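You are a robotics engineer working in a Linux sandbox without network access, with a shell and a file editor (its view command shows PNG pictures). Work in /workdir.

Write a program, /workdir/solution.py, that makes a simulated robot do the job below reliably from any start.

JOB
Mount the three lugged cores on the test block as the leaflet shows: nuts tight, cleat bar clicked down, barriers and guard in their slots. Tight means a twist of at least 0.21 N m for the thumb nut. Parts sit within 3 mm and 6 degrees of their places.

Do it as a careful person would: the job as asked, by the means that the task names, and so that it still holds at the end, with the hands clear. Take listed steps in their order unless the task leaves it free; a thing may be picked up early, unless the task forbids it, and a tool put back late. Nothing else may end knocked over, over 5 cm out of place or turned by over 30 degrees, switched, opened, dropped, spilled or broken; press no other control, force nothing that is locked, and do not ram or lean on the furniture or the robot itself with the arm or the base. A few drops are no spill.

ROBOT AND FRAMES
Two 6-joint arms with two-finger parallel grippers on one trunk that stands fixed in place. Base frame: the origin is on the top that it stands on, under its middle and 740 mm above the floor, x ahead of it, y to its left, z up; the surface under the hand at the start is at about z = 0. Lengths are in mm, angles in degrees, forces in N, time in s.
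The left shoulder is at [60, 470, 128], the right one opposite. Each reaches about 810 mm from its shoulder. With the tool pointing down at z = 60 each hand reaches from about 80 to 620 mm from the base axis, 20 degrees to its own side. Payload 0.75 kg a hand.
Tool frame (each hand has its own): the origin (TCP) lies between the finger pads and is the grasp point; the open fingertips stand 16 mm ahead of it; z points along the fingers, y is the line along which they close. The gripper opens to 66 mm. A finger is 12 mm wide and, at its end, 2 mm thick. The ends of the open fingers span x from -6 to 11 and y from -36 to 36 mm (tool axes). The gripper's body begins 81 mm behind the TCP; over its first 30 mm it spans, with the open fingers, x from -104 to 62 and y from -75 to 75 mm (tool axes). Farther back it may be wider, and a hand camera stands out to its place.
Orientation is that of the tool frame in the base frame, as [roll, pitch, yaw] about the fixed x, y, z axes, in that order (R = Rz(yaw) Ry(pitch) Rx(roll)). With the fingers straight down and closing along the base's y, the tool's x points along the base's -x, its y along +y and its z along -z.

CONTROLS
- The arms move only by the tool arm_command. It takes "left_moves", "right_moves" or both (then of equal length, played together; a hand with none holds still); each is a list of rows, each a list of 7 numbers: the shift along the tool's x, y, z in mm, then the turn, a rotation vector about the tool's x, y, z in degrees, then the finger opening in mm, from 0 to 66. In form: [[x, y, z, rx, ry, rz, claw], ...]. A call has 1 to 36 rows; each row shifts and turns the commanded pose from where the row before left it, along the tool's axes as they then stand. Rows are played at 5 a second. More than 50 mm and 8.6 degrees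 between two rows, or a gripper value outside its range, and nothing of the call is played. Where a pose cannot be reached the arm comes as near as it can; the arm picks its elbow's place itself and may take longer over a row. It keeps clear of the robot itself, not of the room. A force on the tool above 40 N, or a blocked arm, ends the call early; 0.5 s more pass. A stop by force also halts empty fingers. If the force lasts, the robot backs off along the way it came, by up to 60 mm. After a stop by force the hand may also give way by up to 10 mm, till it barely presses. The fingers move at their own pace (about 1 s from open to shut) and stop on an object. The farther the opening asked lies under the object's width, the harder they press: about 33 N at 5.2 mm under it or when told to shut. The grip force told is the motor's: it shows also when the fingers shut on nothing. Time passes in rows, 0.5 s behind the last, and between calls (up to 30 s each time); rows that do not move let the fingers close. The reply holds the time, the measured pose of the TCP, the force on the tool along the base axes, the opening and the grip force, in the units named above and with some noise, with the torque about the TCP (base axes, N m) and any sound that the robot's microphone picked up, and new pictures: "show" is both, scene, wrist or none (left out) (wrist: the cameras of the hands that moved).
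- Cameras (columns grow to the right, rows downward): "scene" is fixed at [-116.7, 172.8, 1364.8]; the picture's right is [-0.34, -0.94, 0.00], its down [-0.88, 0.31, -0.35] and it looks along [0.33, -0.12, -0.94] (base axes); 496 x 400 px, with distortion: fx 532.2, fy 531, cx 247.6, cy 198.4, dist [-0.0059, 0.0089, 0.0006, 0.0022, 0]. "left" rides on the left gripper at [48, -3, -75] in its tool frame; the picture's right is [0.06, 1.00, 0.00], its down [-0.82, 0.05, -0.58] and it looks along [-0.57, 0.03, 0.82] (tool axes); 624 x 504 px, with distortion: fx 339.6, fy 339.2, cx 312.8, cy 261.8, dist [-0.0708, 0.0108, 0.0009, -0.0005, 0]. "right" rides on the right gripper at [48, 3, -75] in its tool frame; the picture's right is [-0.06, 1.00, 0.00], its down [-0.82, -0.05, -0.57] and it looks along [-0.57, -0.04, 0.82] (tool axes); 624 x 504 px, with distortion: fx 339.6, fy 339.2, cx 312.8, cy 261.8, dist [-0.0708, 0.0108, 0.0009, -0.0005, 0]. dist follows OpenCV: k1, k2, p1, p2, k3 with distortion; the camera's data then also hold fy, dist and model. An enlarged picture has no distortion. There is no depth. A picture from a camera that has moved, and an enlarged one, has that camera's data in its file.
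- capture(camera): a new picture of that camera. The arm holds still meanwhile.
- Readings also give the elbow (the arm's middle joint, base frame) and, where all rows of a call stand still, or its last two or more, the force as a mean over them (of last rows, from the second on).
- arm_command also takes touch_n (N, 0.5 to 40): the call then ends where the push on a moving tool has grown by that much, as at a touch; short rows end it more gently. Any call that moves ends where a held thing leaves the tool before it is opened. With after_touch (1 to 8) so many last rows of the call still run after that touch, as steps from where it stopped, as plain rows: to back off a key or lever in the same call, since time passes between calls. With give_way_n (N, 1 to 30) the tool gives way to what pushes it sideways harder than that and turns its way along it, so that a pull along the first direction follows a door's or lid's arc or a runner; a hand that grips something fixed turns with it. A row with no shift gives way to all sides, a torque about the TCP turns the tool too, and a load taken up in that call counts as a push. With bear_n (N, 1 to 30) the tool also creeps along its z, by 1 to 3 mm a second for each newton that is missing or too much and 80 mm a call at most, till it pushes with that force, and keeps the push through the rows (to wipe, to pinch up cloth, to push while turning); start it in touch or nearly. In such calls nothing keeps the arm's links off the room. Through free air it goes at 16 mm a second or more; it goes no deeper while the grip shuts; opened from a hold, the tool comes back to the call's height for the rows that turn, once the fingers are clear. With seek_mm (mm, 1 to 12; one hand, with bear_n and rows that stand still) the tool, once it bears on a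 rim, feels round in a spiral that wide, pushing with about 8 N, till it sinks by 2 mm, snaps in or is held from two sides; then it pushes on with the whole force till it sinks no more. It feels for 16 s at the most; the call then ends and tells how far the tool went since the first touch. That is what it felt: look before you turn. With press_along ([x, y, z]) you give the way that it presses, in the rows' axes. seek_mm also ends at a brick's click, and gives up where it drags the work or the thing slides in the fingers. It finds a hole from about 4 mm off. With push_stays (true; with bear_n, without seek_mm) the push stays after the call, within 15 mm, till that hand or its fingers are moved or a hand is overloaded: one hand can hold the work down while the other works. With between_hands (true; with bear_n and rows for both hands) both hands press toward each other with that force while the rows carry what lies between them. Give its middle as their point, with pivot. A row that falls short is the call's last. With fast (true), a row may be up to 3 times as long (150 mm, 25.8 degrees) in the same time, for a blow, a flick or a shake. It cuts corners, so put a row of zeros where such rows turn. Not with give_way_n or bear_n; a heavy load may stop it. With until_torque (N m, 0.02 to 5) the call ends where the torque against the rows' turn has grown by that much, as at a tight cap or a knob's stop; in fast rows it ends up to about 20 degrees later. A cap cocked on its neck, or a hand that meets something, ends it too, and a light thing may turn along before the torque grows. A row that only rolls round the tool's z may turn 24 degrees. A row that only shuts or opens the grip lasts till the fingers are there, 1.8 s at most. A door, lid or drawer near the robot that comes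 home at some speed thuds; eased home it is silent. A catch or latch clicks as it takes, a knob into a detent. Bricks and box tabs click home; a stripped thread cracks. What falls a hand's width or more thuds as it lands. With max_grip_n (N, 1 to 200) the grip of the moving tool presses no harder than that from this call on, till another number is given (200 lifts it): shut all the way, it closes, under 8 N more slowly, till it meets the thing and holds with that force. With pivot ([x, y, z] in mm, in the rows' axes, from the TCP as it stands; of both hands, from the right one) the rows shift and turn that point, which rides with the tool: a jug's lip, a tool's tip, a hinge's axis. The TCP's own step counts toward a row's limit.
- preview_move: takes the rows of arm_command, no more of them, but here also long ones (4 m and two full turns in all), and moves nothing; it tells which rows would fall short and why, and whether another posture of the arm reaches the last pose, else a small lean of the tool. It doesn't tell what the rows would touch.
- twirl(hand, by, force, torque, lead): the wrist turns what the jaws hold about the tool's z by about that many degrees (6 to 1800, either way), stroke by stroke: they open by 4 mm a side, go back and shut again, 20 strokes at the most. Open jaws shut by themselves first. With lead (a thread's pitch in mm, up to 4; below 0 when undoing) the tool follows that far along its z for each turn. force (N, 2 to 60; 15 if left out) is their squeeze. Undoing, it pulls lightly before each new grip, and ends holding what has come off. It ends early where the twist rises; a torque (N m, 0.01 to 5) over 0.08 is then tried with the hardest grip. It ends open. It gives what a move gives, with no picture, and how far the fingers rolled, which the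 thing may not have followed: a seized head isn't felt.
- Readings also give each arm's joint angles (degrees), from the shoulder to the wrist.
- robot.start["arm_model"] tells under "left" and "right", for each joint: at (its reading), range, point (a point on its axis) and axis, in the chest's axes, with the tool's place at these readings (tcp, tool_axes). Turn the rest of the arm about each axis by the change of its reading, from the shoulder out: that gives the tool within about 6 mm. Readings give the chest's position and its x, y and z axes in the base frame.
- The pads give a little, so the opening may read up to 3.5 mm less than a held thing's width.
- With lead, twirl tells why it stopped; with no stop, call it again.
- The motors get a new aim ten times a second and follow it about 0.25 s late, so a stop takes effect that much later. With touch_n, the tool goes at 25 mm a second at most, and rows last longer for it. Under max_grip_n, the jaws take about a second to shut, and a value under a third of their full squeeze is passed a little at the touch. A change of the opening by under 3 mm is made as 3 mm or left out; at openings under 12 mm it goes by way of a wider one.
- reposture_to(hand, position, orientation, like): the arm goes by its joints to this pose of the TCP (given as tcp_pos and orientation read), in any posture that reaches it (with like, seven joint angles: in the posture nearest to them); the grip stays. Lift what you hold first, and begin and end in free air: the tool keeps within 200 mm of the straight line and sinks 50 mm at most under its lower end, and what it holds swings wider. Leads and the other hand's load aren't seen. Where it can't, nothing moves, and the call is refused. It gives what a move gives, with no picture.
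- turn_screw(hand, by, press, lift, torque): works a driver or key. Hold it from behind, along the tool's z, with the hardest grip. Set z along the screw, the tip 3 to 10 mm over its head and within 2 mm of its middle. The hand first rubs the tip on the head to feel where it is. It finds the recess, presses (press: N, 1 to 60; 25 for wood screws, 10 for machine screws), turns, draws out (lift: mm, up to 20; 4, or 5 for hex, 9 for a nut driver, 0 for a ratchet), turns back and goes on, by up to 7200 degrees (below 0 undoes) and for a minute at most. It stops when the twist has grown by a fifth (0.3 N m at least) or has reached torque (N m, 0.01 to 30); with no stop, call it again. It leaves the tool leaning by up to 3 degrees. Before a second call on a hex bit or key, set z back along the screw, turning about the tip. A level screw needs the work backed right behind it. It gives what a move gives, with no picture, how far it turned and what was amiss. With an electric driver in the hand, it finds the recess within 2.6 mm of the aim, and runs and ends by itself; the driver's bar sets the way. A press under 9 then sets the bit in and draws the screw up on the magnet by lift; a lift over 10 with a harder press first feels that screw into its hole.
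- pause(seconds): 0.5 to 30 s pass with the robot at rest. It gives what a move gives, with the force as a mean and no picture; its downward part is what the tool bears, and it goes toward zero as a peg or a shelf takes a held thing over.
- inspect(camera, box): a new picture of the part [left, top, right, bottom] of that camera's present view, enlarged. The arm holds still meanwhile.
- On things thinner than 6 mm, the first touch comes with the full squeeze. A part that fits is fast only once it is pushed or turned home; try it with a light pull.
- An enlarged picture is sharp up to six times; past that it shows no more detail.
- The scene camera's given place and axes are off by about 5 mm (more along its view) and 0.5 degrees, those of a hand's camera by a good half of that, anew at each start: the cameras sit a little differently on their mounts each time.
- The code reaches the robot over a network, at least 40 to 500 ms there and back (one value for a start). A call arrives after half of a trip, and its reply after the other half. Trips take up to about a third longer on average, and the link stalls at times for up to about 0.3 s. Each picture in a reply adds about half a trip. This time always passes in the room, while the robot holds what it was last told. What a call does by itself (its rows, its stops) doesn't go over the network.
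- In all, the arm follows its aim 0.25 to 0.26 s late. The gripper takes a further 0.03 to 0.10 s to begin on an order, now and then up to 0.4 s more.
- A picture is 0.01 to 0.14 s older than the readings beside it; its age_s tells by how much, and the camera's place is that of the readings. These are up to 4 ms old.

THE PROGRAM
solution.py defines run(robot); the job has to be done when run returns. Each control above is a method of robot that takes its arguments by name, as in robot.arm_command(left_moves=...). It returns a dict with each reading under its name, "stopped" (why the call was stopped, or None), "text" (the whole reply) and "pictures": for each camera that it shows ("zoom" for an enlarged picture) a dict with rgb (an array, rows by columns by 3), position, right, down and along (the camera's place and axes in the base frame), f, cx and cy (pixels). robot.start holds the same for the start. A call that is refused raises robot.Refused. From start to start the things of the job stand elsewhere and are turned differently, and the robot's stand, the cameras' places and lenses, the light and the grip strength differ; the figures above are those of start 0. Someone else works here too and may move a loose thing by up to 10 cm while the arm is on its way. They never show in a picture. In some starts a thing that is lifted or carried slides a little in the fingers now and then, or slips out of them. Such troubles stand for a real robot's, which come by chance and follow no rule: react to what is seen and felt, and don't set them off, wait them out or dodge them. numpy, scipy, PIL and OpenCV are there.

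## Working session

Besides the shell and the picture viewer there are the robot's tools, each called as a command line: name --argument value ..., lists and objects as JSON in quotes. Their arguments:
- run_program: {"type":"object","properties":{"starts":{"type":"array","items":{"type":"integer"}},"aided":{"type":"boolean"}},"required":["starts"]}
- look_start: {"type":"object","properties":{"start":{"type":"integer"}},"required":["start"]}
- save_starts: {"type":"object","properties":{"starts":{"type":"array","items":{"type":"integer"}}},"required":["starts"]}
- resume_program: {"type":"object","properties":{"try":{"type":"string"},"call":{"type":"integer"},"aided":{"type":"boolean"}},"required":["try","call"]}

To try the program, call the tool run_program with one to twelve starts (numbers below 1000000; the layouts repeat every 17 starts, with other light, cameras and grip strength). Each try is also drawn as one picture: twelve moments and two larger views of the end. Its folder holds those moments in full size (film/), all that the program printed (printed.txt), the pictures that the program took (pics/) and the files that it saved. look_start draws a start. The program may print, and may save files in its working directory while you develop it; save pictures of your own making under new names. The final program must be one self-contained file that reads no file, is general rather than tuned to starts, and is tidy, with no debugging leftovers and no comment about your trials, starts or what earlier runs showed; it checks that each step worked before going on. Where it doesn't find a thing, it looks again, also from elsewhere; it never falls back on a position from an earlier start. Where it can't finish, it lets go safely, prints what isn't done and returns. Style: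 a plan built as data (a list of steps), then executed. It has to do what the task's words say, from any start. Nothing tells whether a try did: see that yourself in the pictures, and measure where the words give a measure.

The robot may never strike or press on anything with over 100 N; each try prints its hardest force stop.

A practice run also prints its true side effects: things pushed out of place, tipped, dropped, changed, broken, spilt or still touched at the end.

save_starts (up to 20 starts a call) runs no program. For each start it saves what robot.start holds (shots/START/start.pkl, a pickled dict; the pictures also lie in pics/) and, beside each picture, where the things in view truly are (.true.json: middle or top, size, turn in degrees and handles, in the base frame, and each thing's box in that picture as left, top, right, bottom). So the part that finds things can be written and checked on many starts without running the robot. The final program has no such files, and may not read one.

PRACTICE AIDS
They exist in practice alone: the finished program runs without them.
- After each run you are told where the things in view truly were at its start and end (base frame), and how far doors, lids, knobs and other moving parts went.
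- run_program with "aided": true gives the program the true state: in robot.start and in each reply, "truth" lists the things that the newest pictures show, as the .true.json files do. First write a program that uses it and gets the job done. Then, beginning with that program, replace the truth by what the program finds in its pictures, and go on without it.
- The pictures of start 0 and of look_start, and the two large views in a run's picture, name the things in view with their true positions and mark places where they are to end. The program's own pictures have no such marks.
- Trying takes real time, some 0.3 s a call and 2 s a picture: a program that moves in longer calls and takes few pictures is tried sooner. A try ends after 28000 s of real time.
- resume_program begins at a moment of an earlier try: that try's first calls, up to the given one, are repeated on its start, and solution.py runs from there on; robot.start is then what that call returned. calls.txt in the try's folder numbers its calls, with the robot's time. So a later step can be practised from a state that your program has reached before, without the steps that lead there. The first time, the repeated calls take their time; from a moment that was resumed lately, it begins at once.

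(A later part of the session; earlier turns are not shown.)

```bash
cd /workdir; wc -l src/*.py solution.py; awk 'length>120 {print FILENAME": "FNR": "length}' src/*.py; cat dev/build.py; cat src/k_job.py
```

```text
   170 src/a_geometry.py
   427 src/b_vision.py
   199 src/c_shapes.py
   240 src/d_hand.py
   175 src/e_parts.py
   142 src/f_ways.py
    38 src/g_calibration.py
   347 src/h_bench.py
   145 src/i_routes.py
   228 src/j_handling.py
    91 src/j_tighten.py
   139 src/k_job.py
  2344 solution.py
  4685 total
src/b_vision.py: 343: 121
src/d_hand.py: 227: 121
src/e_parts.py: 20: 125
src/e_parts.py: 127: 122
src/e_parts.py: 153: 121
src/e_parts.py: 166: 123
src/f_ways.py: 19: 121
src/f_ways.py: 131: 124
src/h_bench.py: 188: 125
src/i_routes.py: 52: 124
"""build.py [dev]: writes solution.py"""
import glob,sys
if 'dev' in sys.argv:
    open('/workdir/solution.py','w').write("exec(open('/workdir/dev/harness.py').read())\n")
else:
    text='\n\n\n'.join(open(f).read().strip('\n') for f in sorted(glob.glob('/workdir/src/*.py')))+'\n'
    text='\n'.join(l.rstrip() for l in text.split('\n'))
    while '\n\n\n\n' in text: text=text.replace('\n\n\n\n','\n\n\n')
    open('/workdir/solution.py','w').write(text); compile(text,'solution.py','exec'); print(len(text.split('\n')),'lines')
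# ------------------------------------------------------------------------------------------ job

@dataclass(eq=False)
class Step:
    """One of the leaflet's steps: a kind of part and its place on the block.

    above: how far above that place it is let go. covers: earlier steps whose parts it shuts in.
    """
    name: str
    kind: Kind
    place: np.ndarray
    above: float = 0.0
    covers: tuple = ()


CORE_STEPS = {paint: Step(f"{paint} core on its stud", CORES[paint], shift(x, STUD_Y - LUG_HOLE, SEAT_Z))
              for paint, x in PHASES.items()}
NUT_STEPS = [Step(f"thumb nut tight on the {paint} core", NUT, shift(x, STUD_Y, SEAT_Z + LUG_THICKNESS),
                  above=THREAD_LENGTH, covers=(CORE_STEPS[paint],)) for paint, x in PHASES.items()]
BARRIER_STEPS = (Step("barrier between red and yellow", BARRIER, shift(-INNER_SLOT, STUD_Y, SLOT_FLOOR)),
                 Step("barrier between yellow and blue", BARRIER, shift(INNER_SLOT, STUD_Y, SLOT_FLOOR)))
PLAN = [*CORE_STEPS.values(),
        *NUT_STEPS,
        Step("cleat bar clicked down", BAR, shift(0, SADDLE_Y, SADDLE_TOP)),
        *BARRIER_STEPS,
        Step("guard in its slots", GUARD, shift(0, STUD_Y, SLOT_FLOOR), covers=BARRIER_STEPS)]
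ATTEMPTS = 10


def bring(bench, part, place, keep_clear=()):
    """Carries a part to a place, if need be by way of others; returns the hand that did so last."""
    for count in range(9):
        if part.fallen:
            leg = righting_leg(bench, part, keep_clear, as_it_fell=count == 0)
        else:
            leg = next_leg(bench, part, place, keep_clear)
        Carry(bench, part, leg).run()
        if leg.last:
            return leg.hand
        if part.fallen:
            bench.look_again(part)
            if part.pose is None:
                raise Trouble(f"the {part.kind.name} isn't where it was put down")
            if place is None or is_near(part, place):
                return None
    raise Trouble(f"the {part.kind.name} doesn't get to its place")


def make_room(bench, part):
    """Puts aside what stands over the block, or in the way of the fingers at the part."""
    for other in bench.movable():
        if other is not part and bench.is_over_block(other):
            bring(bench, other, None)
    other = in_the_way_of(bench, part)
    if other:
        bring(bench, other, None, [(part.pose, part.kind.shape.bulk + [[-75], [75]])])


def is_near(part, place, above=0.0):
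    """Whether a part needs no carrying; the bar does, as only its click tells that it is home."""
    height = np.clip((inverse(place) @ part.pose)[2, 3], 0, above)
    mm, degrees = misplacement(part.kind, part.pose, place @ shift(z=height))
    return part.kind is not BAR and mm < 2.5 and degrees < 5


def check(bench, hand, part, on_block):
    """Measures how a part sits on the block, with the hand that has just left it if there is one."""
    if hand:
        hand.grip(OPEN)
    picture = hand.look() if hand else bench.view(apply(part.pose, part.kind.middle))
    if picture is None:
        raise Trouble(f"neither hand can get a view of the {part.kind.name}", patience=2)
    block = bench.block_in(picture)
    fit = fit_shape(part.kind.shape, [picture], block @ inverse(bench.block) @ part.pose, sureness(1.2, 2),
                    (8, 5, 3, 2), bench.things(part))
    part.pose = not_below(bench.block @ inverse(block) @ fit.pose, bench.block @ on_block)
    mm, degrees = misplacement(part.kind, part.pose, bench.block @ on_block)
    if fit.share < 0.45 or mm > 2.6 or degrees > 5:
        part.doubtful, part.mounted = True, ""
        raise Trouble(f"the {part.kind.name} doesn't sit in its place")


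def mount(bench, step):
    """Takes a step from wherever things stand to its end, and checks the result."""
    bench.take_stock(step.kind)
    place = bench.block @ step.place
    parts = [part for part in bench.parts if part.kind is step.kind and part.pose is not None and not part.mounted]
    if not parts:
        raise Trouble(f"the {step.kind.name} wasn't found", patience=2)
    part, hand = min(parts, key=lambda part: gap(part.pose, place)[0]), None
    if not is_near(part, place, step.above):
        make_room(bench, part)
        if step.covers and bench.is_over_block(part):
            bring(bench, part, None)
        for earlier in step.covers:
            check(bench, None, mounted_by(bench, earlier), earlier.place)
        hand = bring(bench, part, place @ shift(z=step.above))
        if step.above:
            check(bench, hand, part, step.place @ shift(z=step.above))
    if step.kind is NUT:
        tightening = Tightening(bench, part, place)
        tightening.run()
        hand = tightening.hand
    check(bench, hand, part, step.place)
    part.mounted, part.fallen = step.name, False


def mounted_by(bench, step):
    return next((part for part in bench.parts if part.mounted == step.name), None)


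def steps_left(bench):
    return [step for step in PLAN if mounted_by(bench, step) is None]


def carry_out(bench):
    """Works at the first step that isn't done, until all are or one of them has had too much trouble."""
    troubles = {step: [] for step in PLAN}
    while left := steps_left(bench):
        try:
            if bench.block is None:
                bench.prepare()
            mount(bench, left[0])
        except Trouble as trouble:
            so_far = troubles[left[0]]
            so_far.append(str(trouble))
            if len(so_far) == ATTEMPTS or so_far.count(str(trouble)) == trouble.patience:
                raise


def run(robot):
    bench = Bench(robot)
    try:
        carry_out(bench)
    except (Trouble, robot.Refused) as trouble:
        print(f"Stopped: {trouble}. Not done: {'; '.join(step.name for step in steps_left(bench))}.")
    for hand in bench.hands:
        with contextlib.suppress(Trouble):
            bench.park(hand)
```

```bash
cd /workdir; cat src/a_geometry.py src/d_hand.py
```

```text
"""Mounts three lugged cores on the test block, as the leaflet shows.

The block is found from above and then serves as the target on which both arms and their cameras
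are calibrated. Parts are found by colour and located by fitting edge models to the pictures.
PLAN lists the leaflet's steps; each is fetched, fitted and checked before the next one begins.
Lengths are in mm, angles in degrees, and poses are 4 x 4 matrices.
"""
import contextlib
import copy
import itertools
from dataclasses import dataclass, field, replace
from functools import cache, cached_property

import cv2
import numpy as np
from scipy import ndimage
from scipy.optimize import least_squares
from scipy.spatial.transform import Rotation

# ------------------------------------------------------------------------------------- geometry

X, Y, Z = np.eye(3)
NONE = np.zeros(3)


def unit(v):
    v = np.asarray(v, float)
    return v / np.maximum(np.linalg.norm(v, axis=-1, keepdims=True), 1e-9)


def grid(*axes):
    """All combinations of the values along each axis, as rows."""
    return np.stack(np.meshgrid(*axes, indexing="ij"), -1).reshape(-1, len(axes)).astype(float)


def corners_of(boxes):
    return np.array([grid(*np.transpose(box)) for box in boxes])


def shift(x=0.0, y=0.0, z=0.0):
    pose = np.eye(4)
    pose[:3, 3] = x, y, z
    return pose


def turn(axis, degrees):
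    """Rotation about the x, y or z axis (0, 1, 2)."""
    i, j = (axis + 1) % 3, (axis + 2) % 3
    c, s = np.cos(np.radians(degrees)), np.sin(np.radians(degrees))
    pose = np.eye(4)
    pose[i, i], pose[i, j], pose[j, i], pose[j, j] = c, -s, s, c
    return pose


def level(x, y, z, yaw):
    return shift(x, y, z) @ turn(2, yaw)


def about(point, pose):
    """The same turn, about another point than the origin."""
    return shift(*point) @ pose @ shift(*np.negative(point))


def inverse(pose):
    out = np.eye(4)
    out[:3, :3] = pose[:3, :3].T
    out[:3, 3] = -pose[:3, :3].T @ pose[:3, 3]
    return out


def apply(pose, points):
    return np.asarray(points, float) @ pose[:3, :3].T + pose[:3, 3]


def to_pose(twist):
    """Pose from a shift and a rotation vector."""
    pose = shift(*twist[:3])
    pose[:3, :3] = cv2.Rodrigues(np.radians(np.asarray(twist[3:], float)))[0]
    return pose


def to_twist(pose):
    return np.r_[pose[:3, 3], Rotation.from_matrix(pose[:3, :3]).as_rotvec(degrees=True)]


def between(a, b):
    """Shift and turn from pose a to pose b, along a's axes."""
    return to_twist(inverse(a) @ b)


def gap(a, b):
    """Distance and angle between two poses."""
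    twist = between(a, b)
    return np.linalg.norm(twist[:3]), np.linalg.norm(twist[3:])


def yaw_of(pose):
    return np.degrees(np.arctan2(pose[1, 0] - pose[0, 1], pose[0, 0] + pose[1, 1]))


def tilt_of(pose):
    return np.degrees(np.arccos(np.clip(pose[2, 2], -1, 1)))


def wrap(degrees, period=360.0):
    return (degrees + period / 2) % period - period / 2


def sureness(mm, degrees):
    """Information matrix of a pose that is known to within so many mm and degrees."""
    return np.diag(1 / np.r_[np.broadcast_to(mm, 3), np.broadcast_to(degrees, 3)] ** 2)


# ----------------------------------------------------------------------------------- kinematics

UPPER_ARM = np.array([59.55, 0.0, 300.0])
FOREARM = 300.0
HAND_LENGTH = 199.8
JOINT_RANGE = np.array([[-76.3, -70, 22, -120, 8, -172], [63, 67, 165, 120, 123, 172]])


def arm_frames(shoulder, joints):
    """Frames at the shoulder (two), elbow, wrist (two) and TCP; joint i turns frame i."""
    waist = shift(*shoulder) @ turn(2, joints[0])
    upper = waist @ turn(1, joints[1])
    elbow = upper @ shift(*UPPER_ARM) @ turn(1, joints[2])
    roll = elbow @ shift(z=FOREARM) @ turn(2, joints[3])
    wrist = roll @ turn(1, joints[4])
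    return waist, upper, elbow, roll, wrist, wrist @ turn(2, joints[5]) @ shift(z=HAND_LENGTH)


def arm_jacobian(frames, point):
    """Shift of a point of the tool, and the tool's turn, for one degree of each joint."""
    axes = np.array([frame[:3, k] for frame, k in zip(frames, (2, 1, 1, 2, 1, 2))])
    levers = point - np.array([frame[:3, 3] for frame in frames])
    return np.c_[np.cross(axes, levers) * np.pi / 180, axes].T


def wrist_jacobian(joints):
    """Shift of the wrist for one degree of each of the three big joints."""
    frames = arm_frames(NONE, joints)
    return arm_jacobian(frames, frames[4][:3, 3])[:3, :3]


def arm_loads(joints):
    """The torque, in N m, that the arm's own weight puts on each joint."""
    frames, loads = arm_frames(NONE, joints), np.zeros(6)
    for link, kg, middle in ((1, 0.8, UPPER_ARM / 2), (2, 0.65, FOREARM / 2 * Z), (4, 1.0, 82 * Z)):
        rise = arm_jacobian(frames, apply(frames[link], middle))[2, :link + 1] * 0.18 / np.pi
        loads[:link + 1] -= 9.8 * kg * rise
    return loads


def arm_joints(shoulder, pose):
    """Joint angles, elbow up, that bring the TCP to the pose; None if it is too far away."""
    wrist = pose[:3, 3] - HAND_LENGTH * pose[:3, 2] - shoulder
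    upper, bend = np.linalg.norm(UPPER_ARM), np.arctan2(UPPER_ARM[0], UPPER_ARM[2])
    cosine = (wrist @ wrist - upper ** 2 - FOREARM ** 2) / (2 * upper * FOREARM)
    if abs(cosine) > 1:
        return None
    elbow = np.arccos(cosine)
    lean = (np.arctan2(np.hypot(*wrist[:2]), wrist[2])
            - np.arctan2(FOREARM * np.sin(elbow), upper + FOREARM * cosine))
    arm = np.degrees([np.arctan2(wrist[1], wrist[0]), lean - bend, elbow + bend])
    rest = (turn(2, arm[0]) @ turn(1, arm[1] + arm[2])).T @ pose
    return np.r_[arm, np.degrees([np.arctan2(rest[1, 2], rest[0, 2]),
                                  np.arccos(np.clip(rest[2, 2], -1, 1)),
                                  np.arctan2(rest[2, 1], -rest[2, 0])])]


# ---------------------------------------------------------------------------------------- hands

DOWN = turn(1, 180)
OPEN, LIFT = 66.0, 55.0
SAG = np.array([0, 0.15, 0.14, 0.8, 0.8, 0])
RUN_UP = np.array([0.9, 0, 1.7])
LINK_BOXES = ([[(-50, -50, -60), (50, 50, 35)]],
              [[(-30, -45, -20), (30, 45, 300)], [(-30, -55, 265), (100, 55, 340)]],
              [[(-25, -45, 0), (25, 45, 200)]],
              [[(-25, -50, -100), (25, 50, 25)]],
              [[(-30, -50, 0), (60, 50, 75)]])


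class Trouble(Exception):
    """Something that keeps a step from going on as planned, and how often it is worth putting up with."""

    def __init__(self, text, patience=6):
        super().__init__(text)
        self.patience = patience


def slack_at(joints):
    """By how many degrees friction lets each joint trail its aim."""
    return np.array([0.3, 0.15 + 0.075 * abs(arm_loads(joints)[1]), 0.48, 0.1, 0.08, 0.28])


@cache
def gripper_boxes(opening):
    """Boxes round the gripper's rail, its cameras and slices of the tapering fingers."""
    boxes = [[(-27, -77, -104), (27, 77, -71)], [(-112, -27, -142), (-58, 27, -90)],
             [(-60, -23, -142), (22, 23, -84)], [(22, -11, -98), (65, 11, -70)]]
    for low, high in itertools.pairwise((0, 5, 11, 22, 34, 48, 61, 74, 88)):
        for side in (-1, 1):
            ys = sorted(side * (opening / 2 + y) for y in (0.09 * low, min(2 + 0.48 * high, 31)))
            boxes.append([(max(-2 - 0.36 * high, -29), ys[0], FINGER_TIP - high),
                          (min(9 + 0.3 * high, 30), ys[1], FINGER_TIP - low)])
    return np.array(boxes, float)


class Hand:
    """One arm with its gripper and camera. Poses and joint angles here are the calibrated ones."""

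    def __init__(self, robot, side):
        self.robot, self.side = robot, side
        self.sign = 1 if side == "left" else -1
        self.shoulder = np.array([60.0, 470.0 * self.sign, 128.0])
        self.offsets, self.drag = np.zeros(6), np.zeros(6)
        self.opening, self.held, self.table = OPEN, None, None
        self.read(robot.start)
        self.eye = inverse(self.tool) @ Picture(robot.start["pictures"][side]).pose
        self.table = self.picture(robot.start["pictures"][side]).table_colour()

    def read(self, reply):
        """Takes a reply's readings; the TCP's pose refines the coarsely rounded joint angles."""
        angles = np.array(reply[f"{self.side}_joint angles"], float)[[0, 1, 3, 4, 5, 6]]
        angles[[0, 3, 5]] *= -self.sign
        frames = arm_frames(self.shoulder, angles)
        tool = frames[-1]
        turned = Rotation.from_euler("xyz", reply[f"{self.side}_orientation"], degrees=True)
        error = np.r_[reply[f"{self.side}_tcp_pos"] - tool[:3, 3],
                      (turned * Rotation.from_matrix(tool[:3, :3].T)).as_rotvec(degrees=True)]
        slope, weights = arm_jacobian(frames, tool[:3, 3]), sureness(0.12, 0.05)
        self.readings = angles + np.linalg.solve(slope.T @ weights @ slope + np.eye(6) / 0.04 ** 2,
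                                                 slope.T @ weights @ error)
        self.width = reply[f"{self.side}_grip_width"]
        self.reply = reply

    @property
    def joints(self):
        return self.readings + self.offsets

    @property
    def tool(self):
        return self.pose_at(self.joints)

    @property
    def twist(self):
        """The torque, in N m, that the last joint works against as it rolls forward."""
        return -np.dot(self.reply[f"{self.side}_torque"], self.tool[:3, 2])

    def pose_at(self, joints):
        return arm_frames(self.shoulder, joints)[-1]

    def joints_for(self, pose):
        """Joint angles for a pose of the tool, or None where it is out of reach."""
        joints = arm_joints(self.shoulder, pose)
        return joints if joints is not None and self.leeway(joints) >= 0 else None

    def leeway(self, joints):
        readings = (joints - self.offsets) * (self.sign, 1, 1, 1, 1, 1)
        return min((readings - JOINT_RANGE[0]).min(), (JOINT_RANGE[1] - readings).min())

    def bodies(self, joints, opening):
        """The arm's boxes, as pairs of a pose and the boxes that ride on it."""
        return list(zip(arm_frames(self.shoulder, joints), map(np.array, (*LINK_BOXES, gripper_boxes(round(opening))))))

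    @property
    def corners(self):
        """The corners of each of the arm's boxes, where they are now."""
        return np.vstack([apply(pose, corners_of(boxes)) for pose, boxes in self.bodies(self.joints, self.width)])

    # Moving

    def play(self, rows, **options):
        rows = [[*map(float, row), float(self.opening)] for row in rows]
        width = self.width
        try:
            reply = self.robot.arm_command(**{f"{self.side}_moves": rows}, show="none", **options)
        except self.robot.Refused as refusal:
            raise Trouble(f"a move was refused ({refusal})") from refusal
        self.read(reply)
        if self.held and self.opening == 0 and (self.width < 1.2 or self.width < width - 6):
            part, self.held, self.drag = self.held[0], None, np.zeros(6)
            raise Trouble(f"the {part.kind.name} slipped out of the fingers")
        return reply

    def aim_for(self, readings, drag):
        """The pose to ask for: past the sag, and past the slack on the side that each joint drags on."""
        return self.pose_at(readings - SAG * arm_loads(readings) + drag * slack_at(readings))

    def follow(self, path, regrip=False, **options):
        """Runs through a list of joint angles, the fingers moving first if asked; tells if it got there."""
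        while len(path):
            before, there, drag, rows = self.readings, self.readings, self.drag, [np.zeros(6)] * regrip
            aim = self.aim_for(there, drag)
            while len(path) and len(rows) < 33:
                step, path = path[0] - self.offsets - there, path[1:]
                moves = (abs(step) > 0.07) | (step * drag > 0)
                there, drag = there + step * moves, np.where(moves, np.sign(step), drag)
                last, aim = aim, self.aim_for(there, drag)
                rows += split_row(inverse(last) @ aim)
            reply = self.play(rows + [np.zeros(6)], **options)
            short = "out of reach" in reply["text"] and gap(self.pose_at(self.readings), self.pose_at(there))[0] > 14
            if reply["stopped"] or short:
                self.drag = np.zeros(6)
                return False
            slack = slack_at(there)
            self.drag = np.where(abs(self.readings - before) > 2 * slack, drag,
                                 np.clip(drag + (there - self.readings) / slack, -1, 1))
        return True

    def line_to(self, pose, step):
        """Joint angles along the straight line to a pose, in steps of so many mm."""
        start, twist = self.tool, between(self.tool, pose)
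        count = int(max(np.linalg.norm(twist[:3]), 4 * np.linalg.norm(twist[3:])) / step) + 1
        path = [arm_joints(self.shoulder, start @ to_pose(twist * k / count)) for k in range(1, count + 1)]
        if any(joints is None or self.leeway(joints) < -4 for joints in path):
            raise Trouble(f"the {self.side} arm can't reach that far")
        return path

    def glide(self, pose, step=8.0, **options):
        return self.follow(self.line_to(pose, step), **options)

    def slide(self, way, run_up=False):
        """Shifts the TCP by a vector without turning the aim, since the robot turns an aim only roughly."""
        before, frames = self.readings, arm_frames(self.shoulder, self.joints)
        slope, slack = wrist_jacobian(self.joints), slack_at(before)[:3]
        shoulder = arm_jacobian(frames, frames[-1][:3, 3])[:3, 1]
        stuck = np.clip(np.linalg.solve(slope - np.outer(shoulder, Y), way)[1],
                        -slack[1] * (1 + self.drag[1]), slack[1] * (1 - self.drag[1]))
        step, count = np.linalg.solve(slope, way + stuck * shoulder), int(np.linalg.norm(way) / 3) + 1
        steps = [step - RUN_UP, NONE, RUN_UP / 2, RUN_UP / 2] if run_up else [step / count] * count
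        to_row = self.aim_for(before, self.drag)[:3, :3].T @ wrist_jacobian(before)
        free = not self.play([np.r_[to_row @ step, NONE] for step in (*steps, NONE)])["stopped"]
        lag = step + run_up * RUN_UP - (self.readings - before)[:3]
        self.drag = free * np.r_[np.clip(self.drag[:3] + lag / slack, -1, 1), self.drag[3:]]
        return free

    def settle(self, pose, point=NONE, within=0.5, degrees=1.0):
        """Brings a point of the tool to its place, each time by the same run-up, so that friction acts alike."""
        slides = None
        for ease in np.linspace(1, 3, 21):
            error = apply(pose, point) - apply(self.tool, point)
            turned = self.tool[:3, :3] @ between(self.tool, pose)[3:] / ease
            if slides is None or np.linalg.norm(turned[:2]) > min(2 * degrees, 1.5) or abs(turned[2]) > degrees:
                goal, back = self.line_to(pose, np.inf)[-1], np.array([0.3, 0.2, 0.6, 0, -0.8, 0.3])
                free, slides = self.follow([goal - back, goal - back, goal - back / 2, goal]), 0
            elif slides and np.linalg.norm(error[:2]) < within * ease and abs(error[2]) < 1.2 * np.sqrt(ease):
                return
            else:
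                free, slides = self.slide(0.6 * error, run_up=True), slides + 1
            if not free:
                break
        raise Trouble(f"the {self.side} arm can't get there")

    def rise(self, mm, step=6.0, **options):
        return self.glide(shift(z=mm) @ self.tool, step, **options)

    def back_off(self, most=LIFT):
        """Goes straight up, by less where the arm doesn't reach that high."""
        for mm in np.arange(most, 0, -5):
            if self.joints_for(shift(z=mm) @ self.tool) is not None:
                return self.rise(mm)

    def lower_to(self, z):
        """Goes straight down to a height, stopping short at first so as not to overshoot."""
        free = self.sink(self.tool[2, 3] - z - 1.5)
        short = self.tool[2, 3] - z
        return self.sink(min(short, 4)) if free and short > 0.5 else free

    def sink(self, mm):
        return self.slide(-mm * Z)

    def press(self, newtons, **options):
        """Bears straight down."""
        self.drag = np.zeros(6)
        return self.play(np.zeros((15, 6)), bear_n=newtons, press_along=[*map(float, -self.tool[2, :3])], **options)

    def grip(self, opening, **options):
        self.opening = opening
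        self.play(np.zeros((3, 6)), **options)

    # Looking

    def look(self):
        return self.picture(self.robot.capture(camera=self.side)["pictures"][self.side])

    def picture(self, data):
        """A picture of this hand's camera, with the fingers masked."""
        picture = Picture(data, self.table)
        picture.pose = self.tool @ self.eye
        for side in (-1, 1):
            outer, back, front, rear, inner = finger_corners(self.width - 1.2, side) + (0.3, 0, 0.3)
            outline = np.array([back + 1.3 * (outer - back), back, front, rear, rear + 1.4 * (inner - rear)])
            rays = apply(inverse(self.eye), outline)
            rays /= rays[:, 2:]
            rays = np.vstack([(1.5 * side, min(rays[0, 1], -0.1), 1), rays, (rays[-1, 0], 1.2, 1), (1.5 * side, 1.2, 1)])
            rays = np.vstack([np.linspace(a, b, 8) for a, b in itertools.pairwise(rays)])
            cv2.fillPoly(picture.hidden, [np.round(picture.project(100 * rays)).astype(np.int32)], 1)
        return picture


def split_row(move):
    """Rows within the robot's limits that add up to a move."""
    twist = to_twist(move)
    count = int(max(np.linalg.norm(twist[:3]) / 48, np.linalg.norm(twist[3:]) / 8.4)) + 1
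    poses = [to_pose(twist * k / count) for k in range(count + 1)]
    return [between(a, b) for a, b in itertools.pairwise(poses)]
```

```bash
cd /workdir; cat src/e_parts.py src/f_ways.py src/g_calibration.py
```

```text
# ---------------------------------------------------------------------------------------- parts

ROUGH = 5.0


@dataclass(eq=False)
class Grasp:
    """The tool's pose in a part's frame, the part's width there, and how awkward that hold is.

    One that costs ROUGH or more will do to move a part about, but not to fit it.
    """
    pose: np.ndarray
    width: float
    cost: float


def grasps_at(point, yaw, width, pitches, cost=0.0, rolls=(0,), depth=5.0, ahead=3.0):
    """Holds that pinch a point so deep inside the fingertips, with the tool leaning in various ways."""
    return [Grasp(level(*point, yaw) @ DOWN @ turn(0, roll) @ turn(1, pitch)
                  @ shift(-ahead, 0, depth - abs(roll) / 6 - FINGER_TIP), width, cost + abs(pitch) / 25 + ROUGH * bool(roll))
            for pitch in sorted({sign * pitch for pitch in pitches for sign in (-1, 1)}) for roll in rolls]


@dataclass
class Pinch:
    """Holds for a fallen part: the fingers close along a frame's y axis and come from any side."""
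    frame: np.ndarray
    width: float
    cost: float = 0.0
    depth: float = 5.0
    aheads: tuple = (3.0,)
    pitches: tuple = tuple(np.arange(0, 360, 7.5))

    def grasps(self):
        return [Grasp(self.frame @ turn(2, yaw) @ DOWN @ turn(1, pitch) @ shift(-ahead, 0, self.depth - FINGER_TIP),
                      self.width, self.cost) for yaw, pitch, ahead in grid((0, 180), self.pitches, self.aheads)]


@dataclass
class Fallen:
    """What it takes to set a part upright again: its edges as seen from any side, the holds that it
    offers, and the turns in which it may be let go on the way, the upright one first."""
    shape: Shape
    pinches: list
    turns: list

    @cached_property
    def grasps(self):
        body = solids([(np.eye(4), self.shape.boxes)])
        return [grasp for pinch in self.pinches for grasp in pinch.grasps()
                if clearance(solids([(grasp.pose, gripper_boxes(round(grasp.width) + 2))]), body) > 0]

    @cached_property
    def rests(self):
        """The part on the table in each of those turns, above the origin."""
        middle = self.shape.outer_box[0].mean(0)
        poses = [turned @ shift(*-middle) for turned in self.turns]
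        return [shift(z=-self.shape.heights(pose)[0]) @ pose for pose in poses]


@dataclass(eq=False)
class Kind:
    """A sort of part.

    period: it looks the same after this turn. least_score, least_share: of a colour match that is
    worth a closer look, and of its edges that this has to meet. entry: how far above its place it
    meets the block. lead: its point that has to go in first. yaw_play: how exactly it has to be
    turned for that. clear: how far above a grasp the fingertips are clear of it. lookalikes: poses
    relative to it that a picture may be taken for.
    """
    name: str
    shape: Shape
    grasps: list
    fallen: Fallen
    period: float
    least_score: float
    least_share: float
    count: int = 1
    entry: float = 0.0
    lead: tuple = (0, 0, 0)
    yaw_play: float = 1.0
    clear: float = 16.0
    lookalikes: list = field(default_factory=list)

    @property
    def middle(self):
        return self.shape.outer_box[0].mean(0)

    @property
    def yaws(self):
        return np.arange(0, self.period, 6 if self.period > 90 else 90)

    def edges_at(self, pose):
        return self.shape if tilt_of(pose) < 15 else self.fallen.shape

    def accepts(self, fit):
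        return fit.share > self.least_share and fit.met > 25

    def turns(self, pose):
        return [pose @ turn(2, yaw) for yaw in np.arange(0, 360, self.period)]

    def nearest_turn(self, pose, like):
        """The same placing of the part, described by the frame that is nearest to another."""
        yaw = yaw_of(inverse(pose) @ like)
        return pose @ turn(2, yaw if self is NUT else yaw - wrap(yaw, self.period))


@dataclass(eq=False)
class Part:
    """One part: its pose if that is known, and the name of the step that has mounted it, if one has."""
    kind: Kind
    pose: np.ndarray = None
    mounted: str = ""
    doubtful: bool = False
    fallen: bool = False
    last_seen: np.ndarray = None
    failed_holds: list = field(default_factory=list)


LEANS = (0, 8, 14, 20, 27, 34, 40, 46, 52)
ALONG_X, ALONG_Z, TIP_CORNERS = turn(2, 90), turn(0, 90), (0.4, 3.8, 7.3)
CORE_GRASPS = [grasp for y, yaw, cost in ((-2, 90, 0), (-2, -90, 2.5), (-32, 90, ROUGH), (-32, -90, ROUGH))
               for grasp in grasps_at((0, y, 9), yaw, 18, LEANS, cost, rolls=(0, -12, 12))]
CORE_PINCHES = [Pinch(shift(0, y, 9) @ turn(1, roll) @ ALONG_X, 14 if y > 10 else 18, abs(y + 10) / 20, 2.5,
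                      pitches=(0, -18, 18, -36, 36)) for y, roll in grid((-2, -32, -66, 31), np.arange(0, 360, 10))]
LUG_PINCHES = [Pinch(shift(0, LUG_HOLE, 2) @ ALONG_X, 21, 5, 3), Pinch(shift(0, LUG_HOLE, 2) @ ALONG_Z, 4, 5, 3)]
CORE_LOOKALIKES = [about((0, -32.25, 9), turn(2, yaw) @ turn(1, roll)) for yaw, roll in grid((0, 180), range(0, 360, 30))]
CORE_TURNS = [turn(1, roll) for roll in (0, 35, -35, 100, -100, 130, -130, 180)]
NUT_GRASPS = [replace(grasp, cost=grasp.cost + ramp(grasp.pose[0, 2], 0.4, 0.8))
              for grasp in grasps_at((0, 0, 12), 0, 29, (*LEANS, 24, 30), ahead=1)]
CORES = {paint: Kind(f"{paint} core", core_shape(paint), CORE_GRASPS,
                     Fallen(fallen_core_shape(paint), CORE_PINCHES + LUG_PINCHES, CORE_TURNS),
                     360, 0.55, 0.75, entry=18, lead=(0, 40, 0), yaw_play=0.6, lookalikes=CORE_LOOKALIKES)
         for paint in PHASES}
NUT = Kind("thumb nut", nut_shape(), NUT_GRASPS,
           Fallen(nut_shape(),
                  [Pinch(shift(z=12), 29, depth=4), Pinch(shift(z=9.5), 29, 0.3, 3),
                   Pinch(shift(z=2.5), 18, 4, 2, TIP_CORNERS), Pinch(shift(z=9) @ ALONG_Z, 18, 1.5, 2, pitches=(0,))],
                  [turn(0, roll) for roll in (0, 90, 180)]),
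           6, 0.55, 0.75, count=3, entry=3, yaw_play=5, lookalikes=[about((0, 0, 12), turn(0, 180))])
BAR = Kind("cleat bar", bar_shape(),
           grasps_at((0, 0, 20), 0, 16, LEANS, depth=4) + grasps_at((0, 0, 20), 90, 44, LEANS, 2, depth=4),
           Fallen(fallen_bar_shape(),
                  [Pinch(shift(z=18.5) @ ALONG_X, 44, depth=4), Pinch(shift(z=20), 16, depth=4),
                   Pinch(shift(z=12) @ ALONG_Z, 24, 0.5, 3), Pinch(shift(z=5.5), 22, 0.5, 3),
                   Pinch(shift(60, 0, 5.5) @ ALONG_Z, 11, 2, 3), Pinch(shift(60, 0, 5.5), 22, 2, 3)],
                  [turn(0, roll) for roll in (0, 45, 90, 140, 180)]),
           180, 0.6, 0.68, entry=12, yaw_play=0.6, clear=13,
           lookalikes=[about((0, 0, 5.5), turn(0, roll)) for roll in range(45, 360, 45)])
BARRIER = Kind("barrier", barrier_shape(), grasps_at((0, 0, 42), 90, 4, LEANS, depth=9),
               Fallen(fallen_barrier_shape(),
                      [Pinch(shift(z=30) @ ALONG_X, 4, depth=-12),
                       *(Pinch(shift(0, y, 30) @ ALONG_Z, 60, 1 + abs(y) / 20, 0.7, TIP_CORNERS) for y in (0, -24, 24))],
                      [np.eye(4), turn(0, 90), turn(1, 90)]),
               180, 0.3, 0.55, count=2, entry=14, clear=30, lookalikes=[about((0, 0, 30), turn(0, 90))])
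GUARD = Kind("guard", guard_shape(), grasps_at((0, 0, 82), 0, 16, LEANS) + grasps_at((0, 0, 82), 90, 50, LEANS, 2),
             Fallen(fallen_guard_shape(),
                    [Pinch(shift(z=83) @ ALONG_X, 50), Pinch(shift(z=83), 16),
                     Pinch(shift(OUTER_SLOT, 0, 33) @ ALONG_X, 4, 3, -10)],
                    [turn(0, roll) for roll in (0, 90, 140, 180)]),
             180, 0.55, 0.75, entry=14, yaw_play=0.3, clear=20)
HOLDER = Kind("holder", holder_shape(), [], None, 180, 0.4, 0.55)
KINDS = (GUARD, HOLDER, BARRIER, BAR, *CORES.values(), NUT)
BLOCK, LEAFLET = block_shape(), leaflet_shape()
BLOCK_PAINTS = np.array([box for x in PHASES.values() for box in ([(x - 15, -37, 12), (x + 15, -7, 13)],
                                                                  [(x - 13, STUD_Y - 13, 27), (x + 13, STUD_Y + 13, 33)])])

WORK_ROOM = np.array([[(-135, -100, 0), (135, 100, 120)]], float)
TABLE_LOW, TABLE_HIGH = (-80, -680), (680, 680)
STAND = np.array([[(-45, -45, 0), (45, 45, 80)], [(-175, -55, 640), (-55, 55, 770)]]
                 + [[(-38 - 0.3 * z, -22, z + 80), (22 - 0.3 * z, 22, z + 140)] for z in range(0, 560, 60)]
                 + [box for y in (-470, 470) for box in ([(-45, y - 105, 0), (165, y + 105, 25)],
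                                                         [(-150, y - 55, 0), (130, y + 55, 75)])], float)


# ---------------------------------------------------------------------------------- finding ways

def solids(bodies):
    """Middles, axes and half sizes of all boxes of some bodies, each given as a pose and its boxes."""
    bodies = [(pose, boxes) for pose, boxes in bodies if len(boxes)]
    return (np.vstack([apply(pose, boxes.mean(1)) for pose, boxes in bodies]),
            np.concatenate([np.broadcast_to(pose[:3, :3], (len(boxes), 3, 3)) for pose, boxes in bodies]),
            np.vstack([(boxes[:, 1] - boxes[:, 0]) / 2 for _, boxes in bodies]))


def clearance(first, second, enough=60.0):
    """The least distance between two sets of boxes, or a little less; below zero where they overlap."""
    (middles, axes, halves), (other_middles, other_axes, other_halves) = first, second
    apart = other_middles - middles[:, None]
    sizes = np.linalg.norm(halves, axis=1)[:, None] + np.linalg.norm(other_halves, axis=1)
    i, j = np.nonzero(np.linalg.norm(apart, axis=2) < sizes + enough)
    cosines = abs(axes[i].transpose(0, 2, 1) @ other_axes[j])
    gaps = np.stack([abs(apart[i, j, None] @ axes[i])[:, 0] - halves[i] - (cosines @ other_halves[j, :, None])[..., 0],
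                     abs(apart[i, j, None] @ other_axes[j])[:, 0] - other_halves[j] - (halves[i, None] @ cosines)[:, 0]])
    return (np.linalg.norm(np.maximum(gaps, 0), axis=2) + np.minimum(gaps.max(2), 0)).max(0).min(initial=enough)


@cache
def gripper_corners(opening):
    fingers = [finger_corners(opening, side) for side in (-1, 1)]
    return np.vstack([*fingers, *corners_of(gripper_boxes(opening)[:4] + [[-3], [3]])])


def height_over_table(tool, opening):
    """How far the gripper's lowest corner is above the table."""
    return apply(tool, gripper_corners(round(opening)))[:, 2].min()


def is_from_above(tool, opening):
    """Whether the fingers point down steeply enough, and at most graze the table."""
    return tool[2, 2] < -0.55 and height_over_table(tool, opening) > -1.2


def room_at_base(hand, joints):
    """How far the gripper is from the space that the robot keeps free round the arm's own base."""
    corners = apply(hand.pose_at(joints - hand.offsets), corners_of(gripper_boxes(OPEN)))
    x, y, z = (corners - hand.shoulder * (1, 1, 0)).T
    return np.hypot(np.maximum(np.hypot(x, y) - 80, 0), np.maximum(z - 70, 0)).min() - 27


def room_at(hand, joints, obstacles):
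    """The clearance of the forearm, the gripper and what it holds, the table included."""
    bodies = hand.bodies(joints, hand.width)[2:]
    tool = bodies[-1][0]
    lowest = height_over_table(tool, hand.width)
    if hand.held:
        part, hold = hand.held
        bodies.append((tool @ hold, part.kind.shape.bulk))
        lowest = min(lowest, apply(tool @ hold, corners_of(part.kind.shape.bulk))[..., 2].min())
    return min(clearance(solids(bodies), obstacles), lowest, room_at_base(hand, joints) + 12)


def drawn_in(hand, joints, height, radius):
    """The same posture of the hand, raised to a height and drawn toward the shoulder as needed."""
    pose = hand.pose_at(joints)
    pose[2, 3] = max(pose[2, 3], height)
    outward = turn(2, joints[0])[:3, 0]
    first = max((pose[:3, 3] - hand.shoulder) @ outward - radius, 0)
    for back in np.arange(first, first + 300, 20):
        found = hand.joints_for(shift(*-back * outward) @ pose)
        if found is not None:
            return found
    return joints


def find_way(hand, goal, obstacles):
    """Joint angles along the shortest clear way to a posture, spaced closely where room is tight."""
    levers, start, ways = np.array([9, 9, 7, 4, 4, 2.2]), hand.joints, []
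    for height, radius in itertools.product((0, 110, 150, 190, 240, 300), (900, 450, 350, 270)):
        stops = [start, drawn_in(hand, start, height, radius), drawn_in(hand, goal, height, radius), goal]
        legs = [np.linspace(a, b, int(np.max(abs(b - a) * levers) / 9) + 2)[1:] for a, b in itertools.pairwise(stops)
                if not np.allclose(a, b)]
        ways.append(np.vstack(legs or [goal]))
    ends, best = [room_at(hand, joints, obstacles) for joints in (start, goal)], (-np.inf, None, None)
    for way in sorted(ways, key=len):
        steps = np.arange(len(way))
        need = np.minimum(np.minimum(ends[0] + 1.5 * steps, ends[1] + 1.5 * steps[::-1]) - 1, 28)
        rooms = []
        for joints, wanted in zip(way, need):
            rooms.append(room_at(hand, joints, obstacles))
            if rooms[-1] - wanted <= best[0]:
                break
        else:
            best = (np.min(rooms - need), way, np.array(rooms))
            if best[0] >= 0:
                break
    _, way, rooms = best
    if rooms.min() < min(*ends, 4) - 2:
        raise Trouble(f"the {hand.side} arm has no clear way")
    speeds = np.minimum(np.clip(rooms / 14, 1, 4), 1 + np.minimum(np.arange(len(way)), np.arange(len(way))[::-1]) / 3)
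    times = np.cumsum(1 / speeds)
    ticks = np.linspace(0, times[-1], int(times[-1]) + 1)[1:]
    return np.array([np.interp(ticks, times, angles) for angles in way.T]).T


@dataclass
class Reach:
    """A hand at a part's place: the part's pose, the tool's, and the opening that has room there."""
    cost: float
    place: np.ndarray = None
    tool: np.ndarray = None
    opening: float = OPEN


def rate_reach(hand, grasp, place, obstacles, lift):
    """How well a hand can come straight down to hold a part at a place, and go up again."""
    tool = place @ grasp.pose
    if not is_from_above(tool, grasp.width):
        return Reach(np.inf)
    postures = [hand.joints_for(shift(z=height) @ tool) for height in (0, lift)]
    if any(joints is None for joints in postures):
        return Reach(np.inf)
    at_base = min(room_at_base(hand, joints) for joints in postures)
    if at_base < -6:
        return Reach(np.inf)
    leeways = [min(hand.leeway(joints), (170 - abs(joints[5])) / 3) for joints in postures]
    strain = (2 * ramp(min(leeways), 7, 0) ** 2 + 2.5 * ramp(postures[0][2], 75, 25) ** 2 + abs(postures[0][5]) / 900
              + 4 * abs(tool[2, 1]) + 5 * ramp(at_base, 8, -6) ** 2)
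    options = []
    for spare, cost in ((22, 0), (14, 0.15), (8, 0.5)):
        opening = min(grasp.width + spare, OPEN)
        arms = [hand.bodies(joints, opening) for joints in postures]
        room = min(min(clearance(solids(arm[2:]), obstacles), clearance(solids(arm[4:]), solids(arm[:2])) - 22)
                   for arm in arms)
        if room > -2 and is_from_above(tool, opening):
            cost += 2 * ramp(room, 14, 0) ** 2 + 6 * ramp(room, 0, -2) + 2 * ramp(height_over_table(tool, opening), 1, -1.2)
            options.append(Reach(strain + cost, place, tool, opening))
        if room > 14 and options:
            break
    return min(options, key=lambda reach: reach.cost, default=Reach(np.inf))


def best_reach(hand, kind, grasp, place, obstacles, lift):
    return min((rate_reach(hand, grasp, turned, obstacles, lift) for turned in kind.turns(place)),
               key=lambda reach: reach.cost)


# ---------------------------------------------------------------------------------- calibration

class Calibration:
    """The block's pose, joint offsets and camera mounts that explain all sightings so far."""

    def __init__(self, hands, block):
        self.hands, self.mounts = hands, [hand.eye for hand in hands]
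        self.guess = np.r_[block[:2, 3], yaw_of(block), np.zeros(24)]
        self.spread = np.r_[25, 25, 3, np.tile([1.5, 2, 2, 3, 3, 3, 2.5, 2.5, 2.5, 0.3, 0.3, 0.3], 2)]
        self.values, self.sightings, self.block = self.guess, [], block

    def add(self, hand, picture, fit, of_block=True):
        """Takes in a fit of the block, or of the hand's own fingers."""
        scatter = np.linalg.inv(fit.information + sureness(50, 20)) + np.linalg.inv(sureness(0.25, 0.08))
        self.sightings.append((self.hands.index(hand), hand.readings if of_block else None,
                               inverse(picture.pose) @ fit.pose, np.linalg.cholesky(np.linalg.inv(scatter)).T))

    def unpack(self, values):
        arms = values[3:].reshape(2, 2, 6)
        eyes = [mount @ to_pose(twist) for mount, twist in zip(self.mounts, arms[:, 1])]
        return level(*values[:2], 0, values[2]), arms[:, 0], eyes

    def misfits(self, values):
        block, offsets, eyes = self.unpack(values)
        errors = [(values - self.guess) / self.spread]
        for i, readings, seen, weights in self.sightings:
            thing = np.eye(4) if readings is None else inverse(self.hands[i].pose_at(readings + offsets[i])) @ block
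            errors.append(weights @ between(eyes[i] @ seen, thing))
        return np.concatenate(errors)

    def solve(self):
        self.values = least_squares(self.misfits, self.values, loss="soft_l1", f_scale=2.5,
                                    x_scale=self.spread, max_nfev=25).x
        self.block, offsets, eyes = self.unpack(self.values)
        for hand, offset, eye in zip(self.hands, offsets, eyes):
            hand.offsets, hand.eye = offset, eye
```

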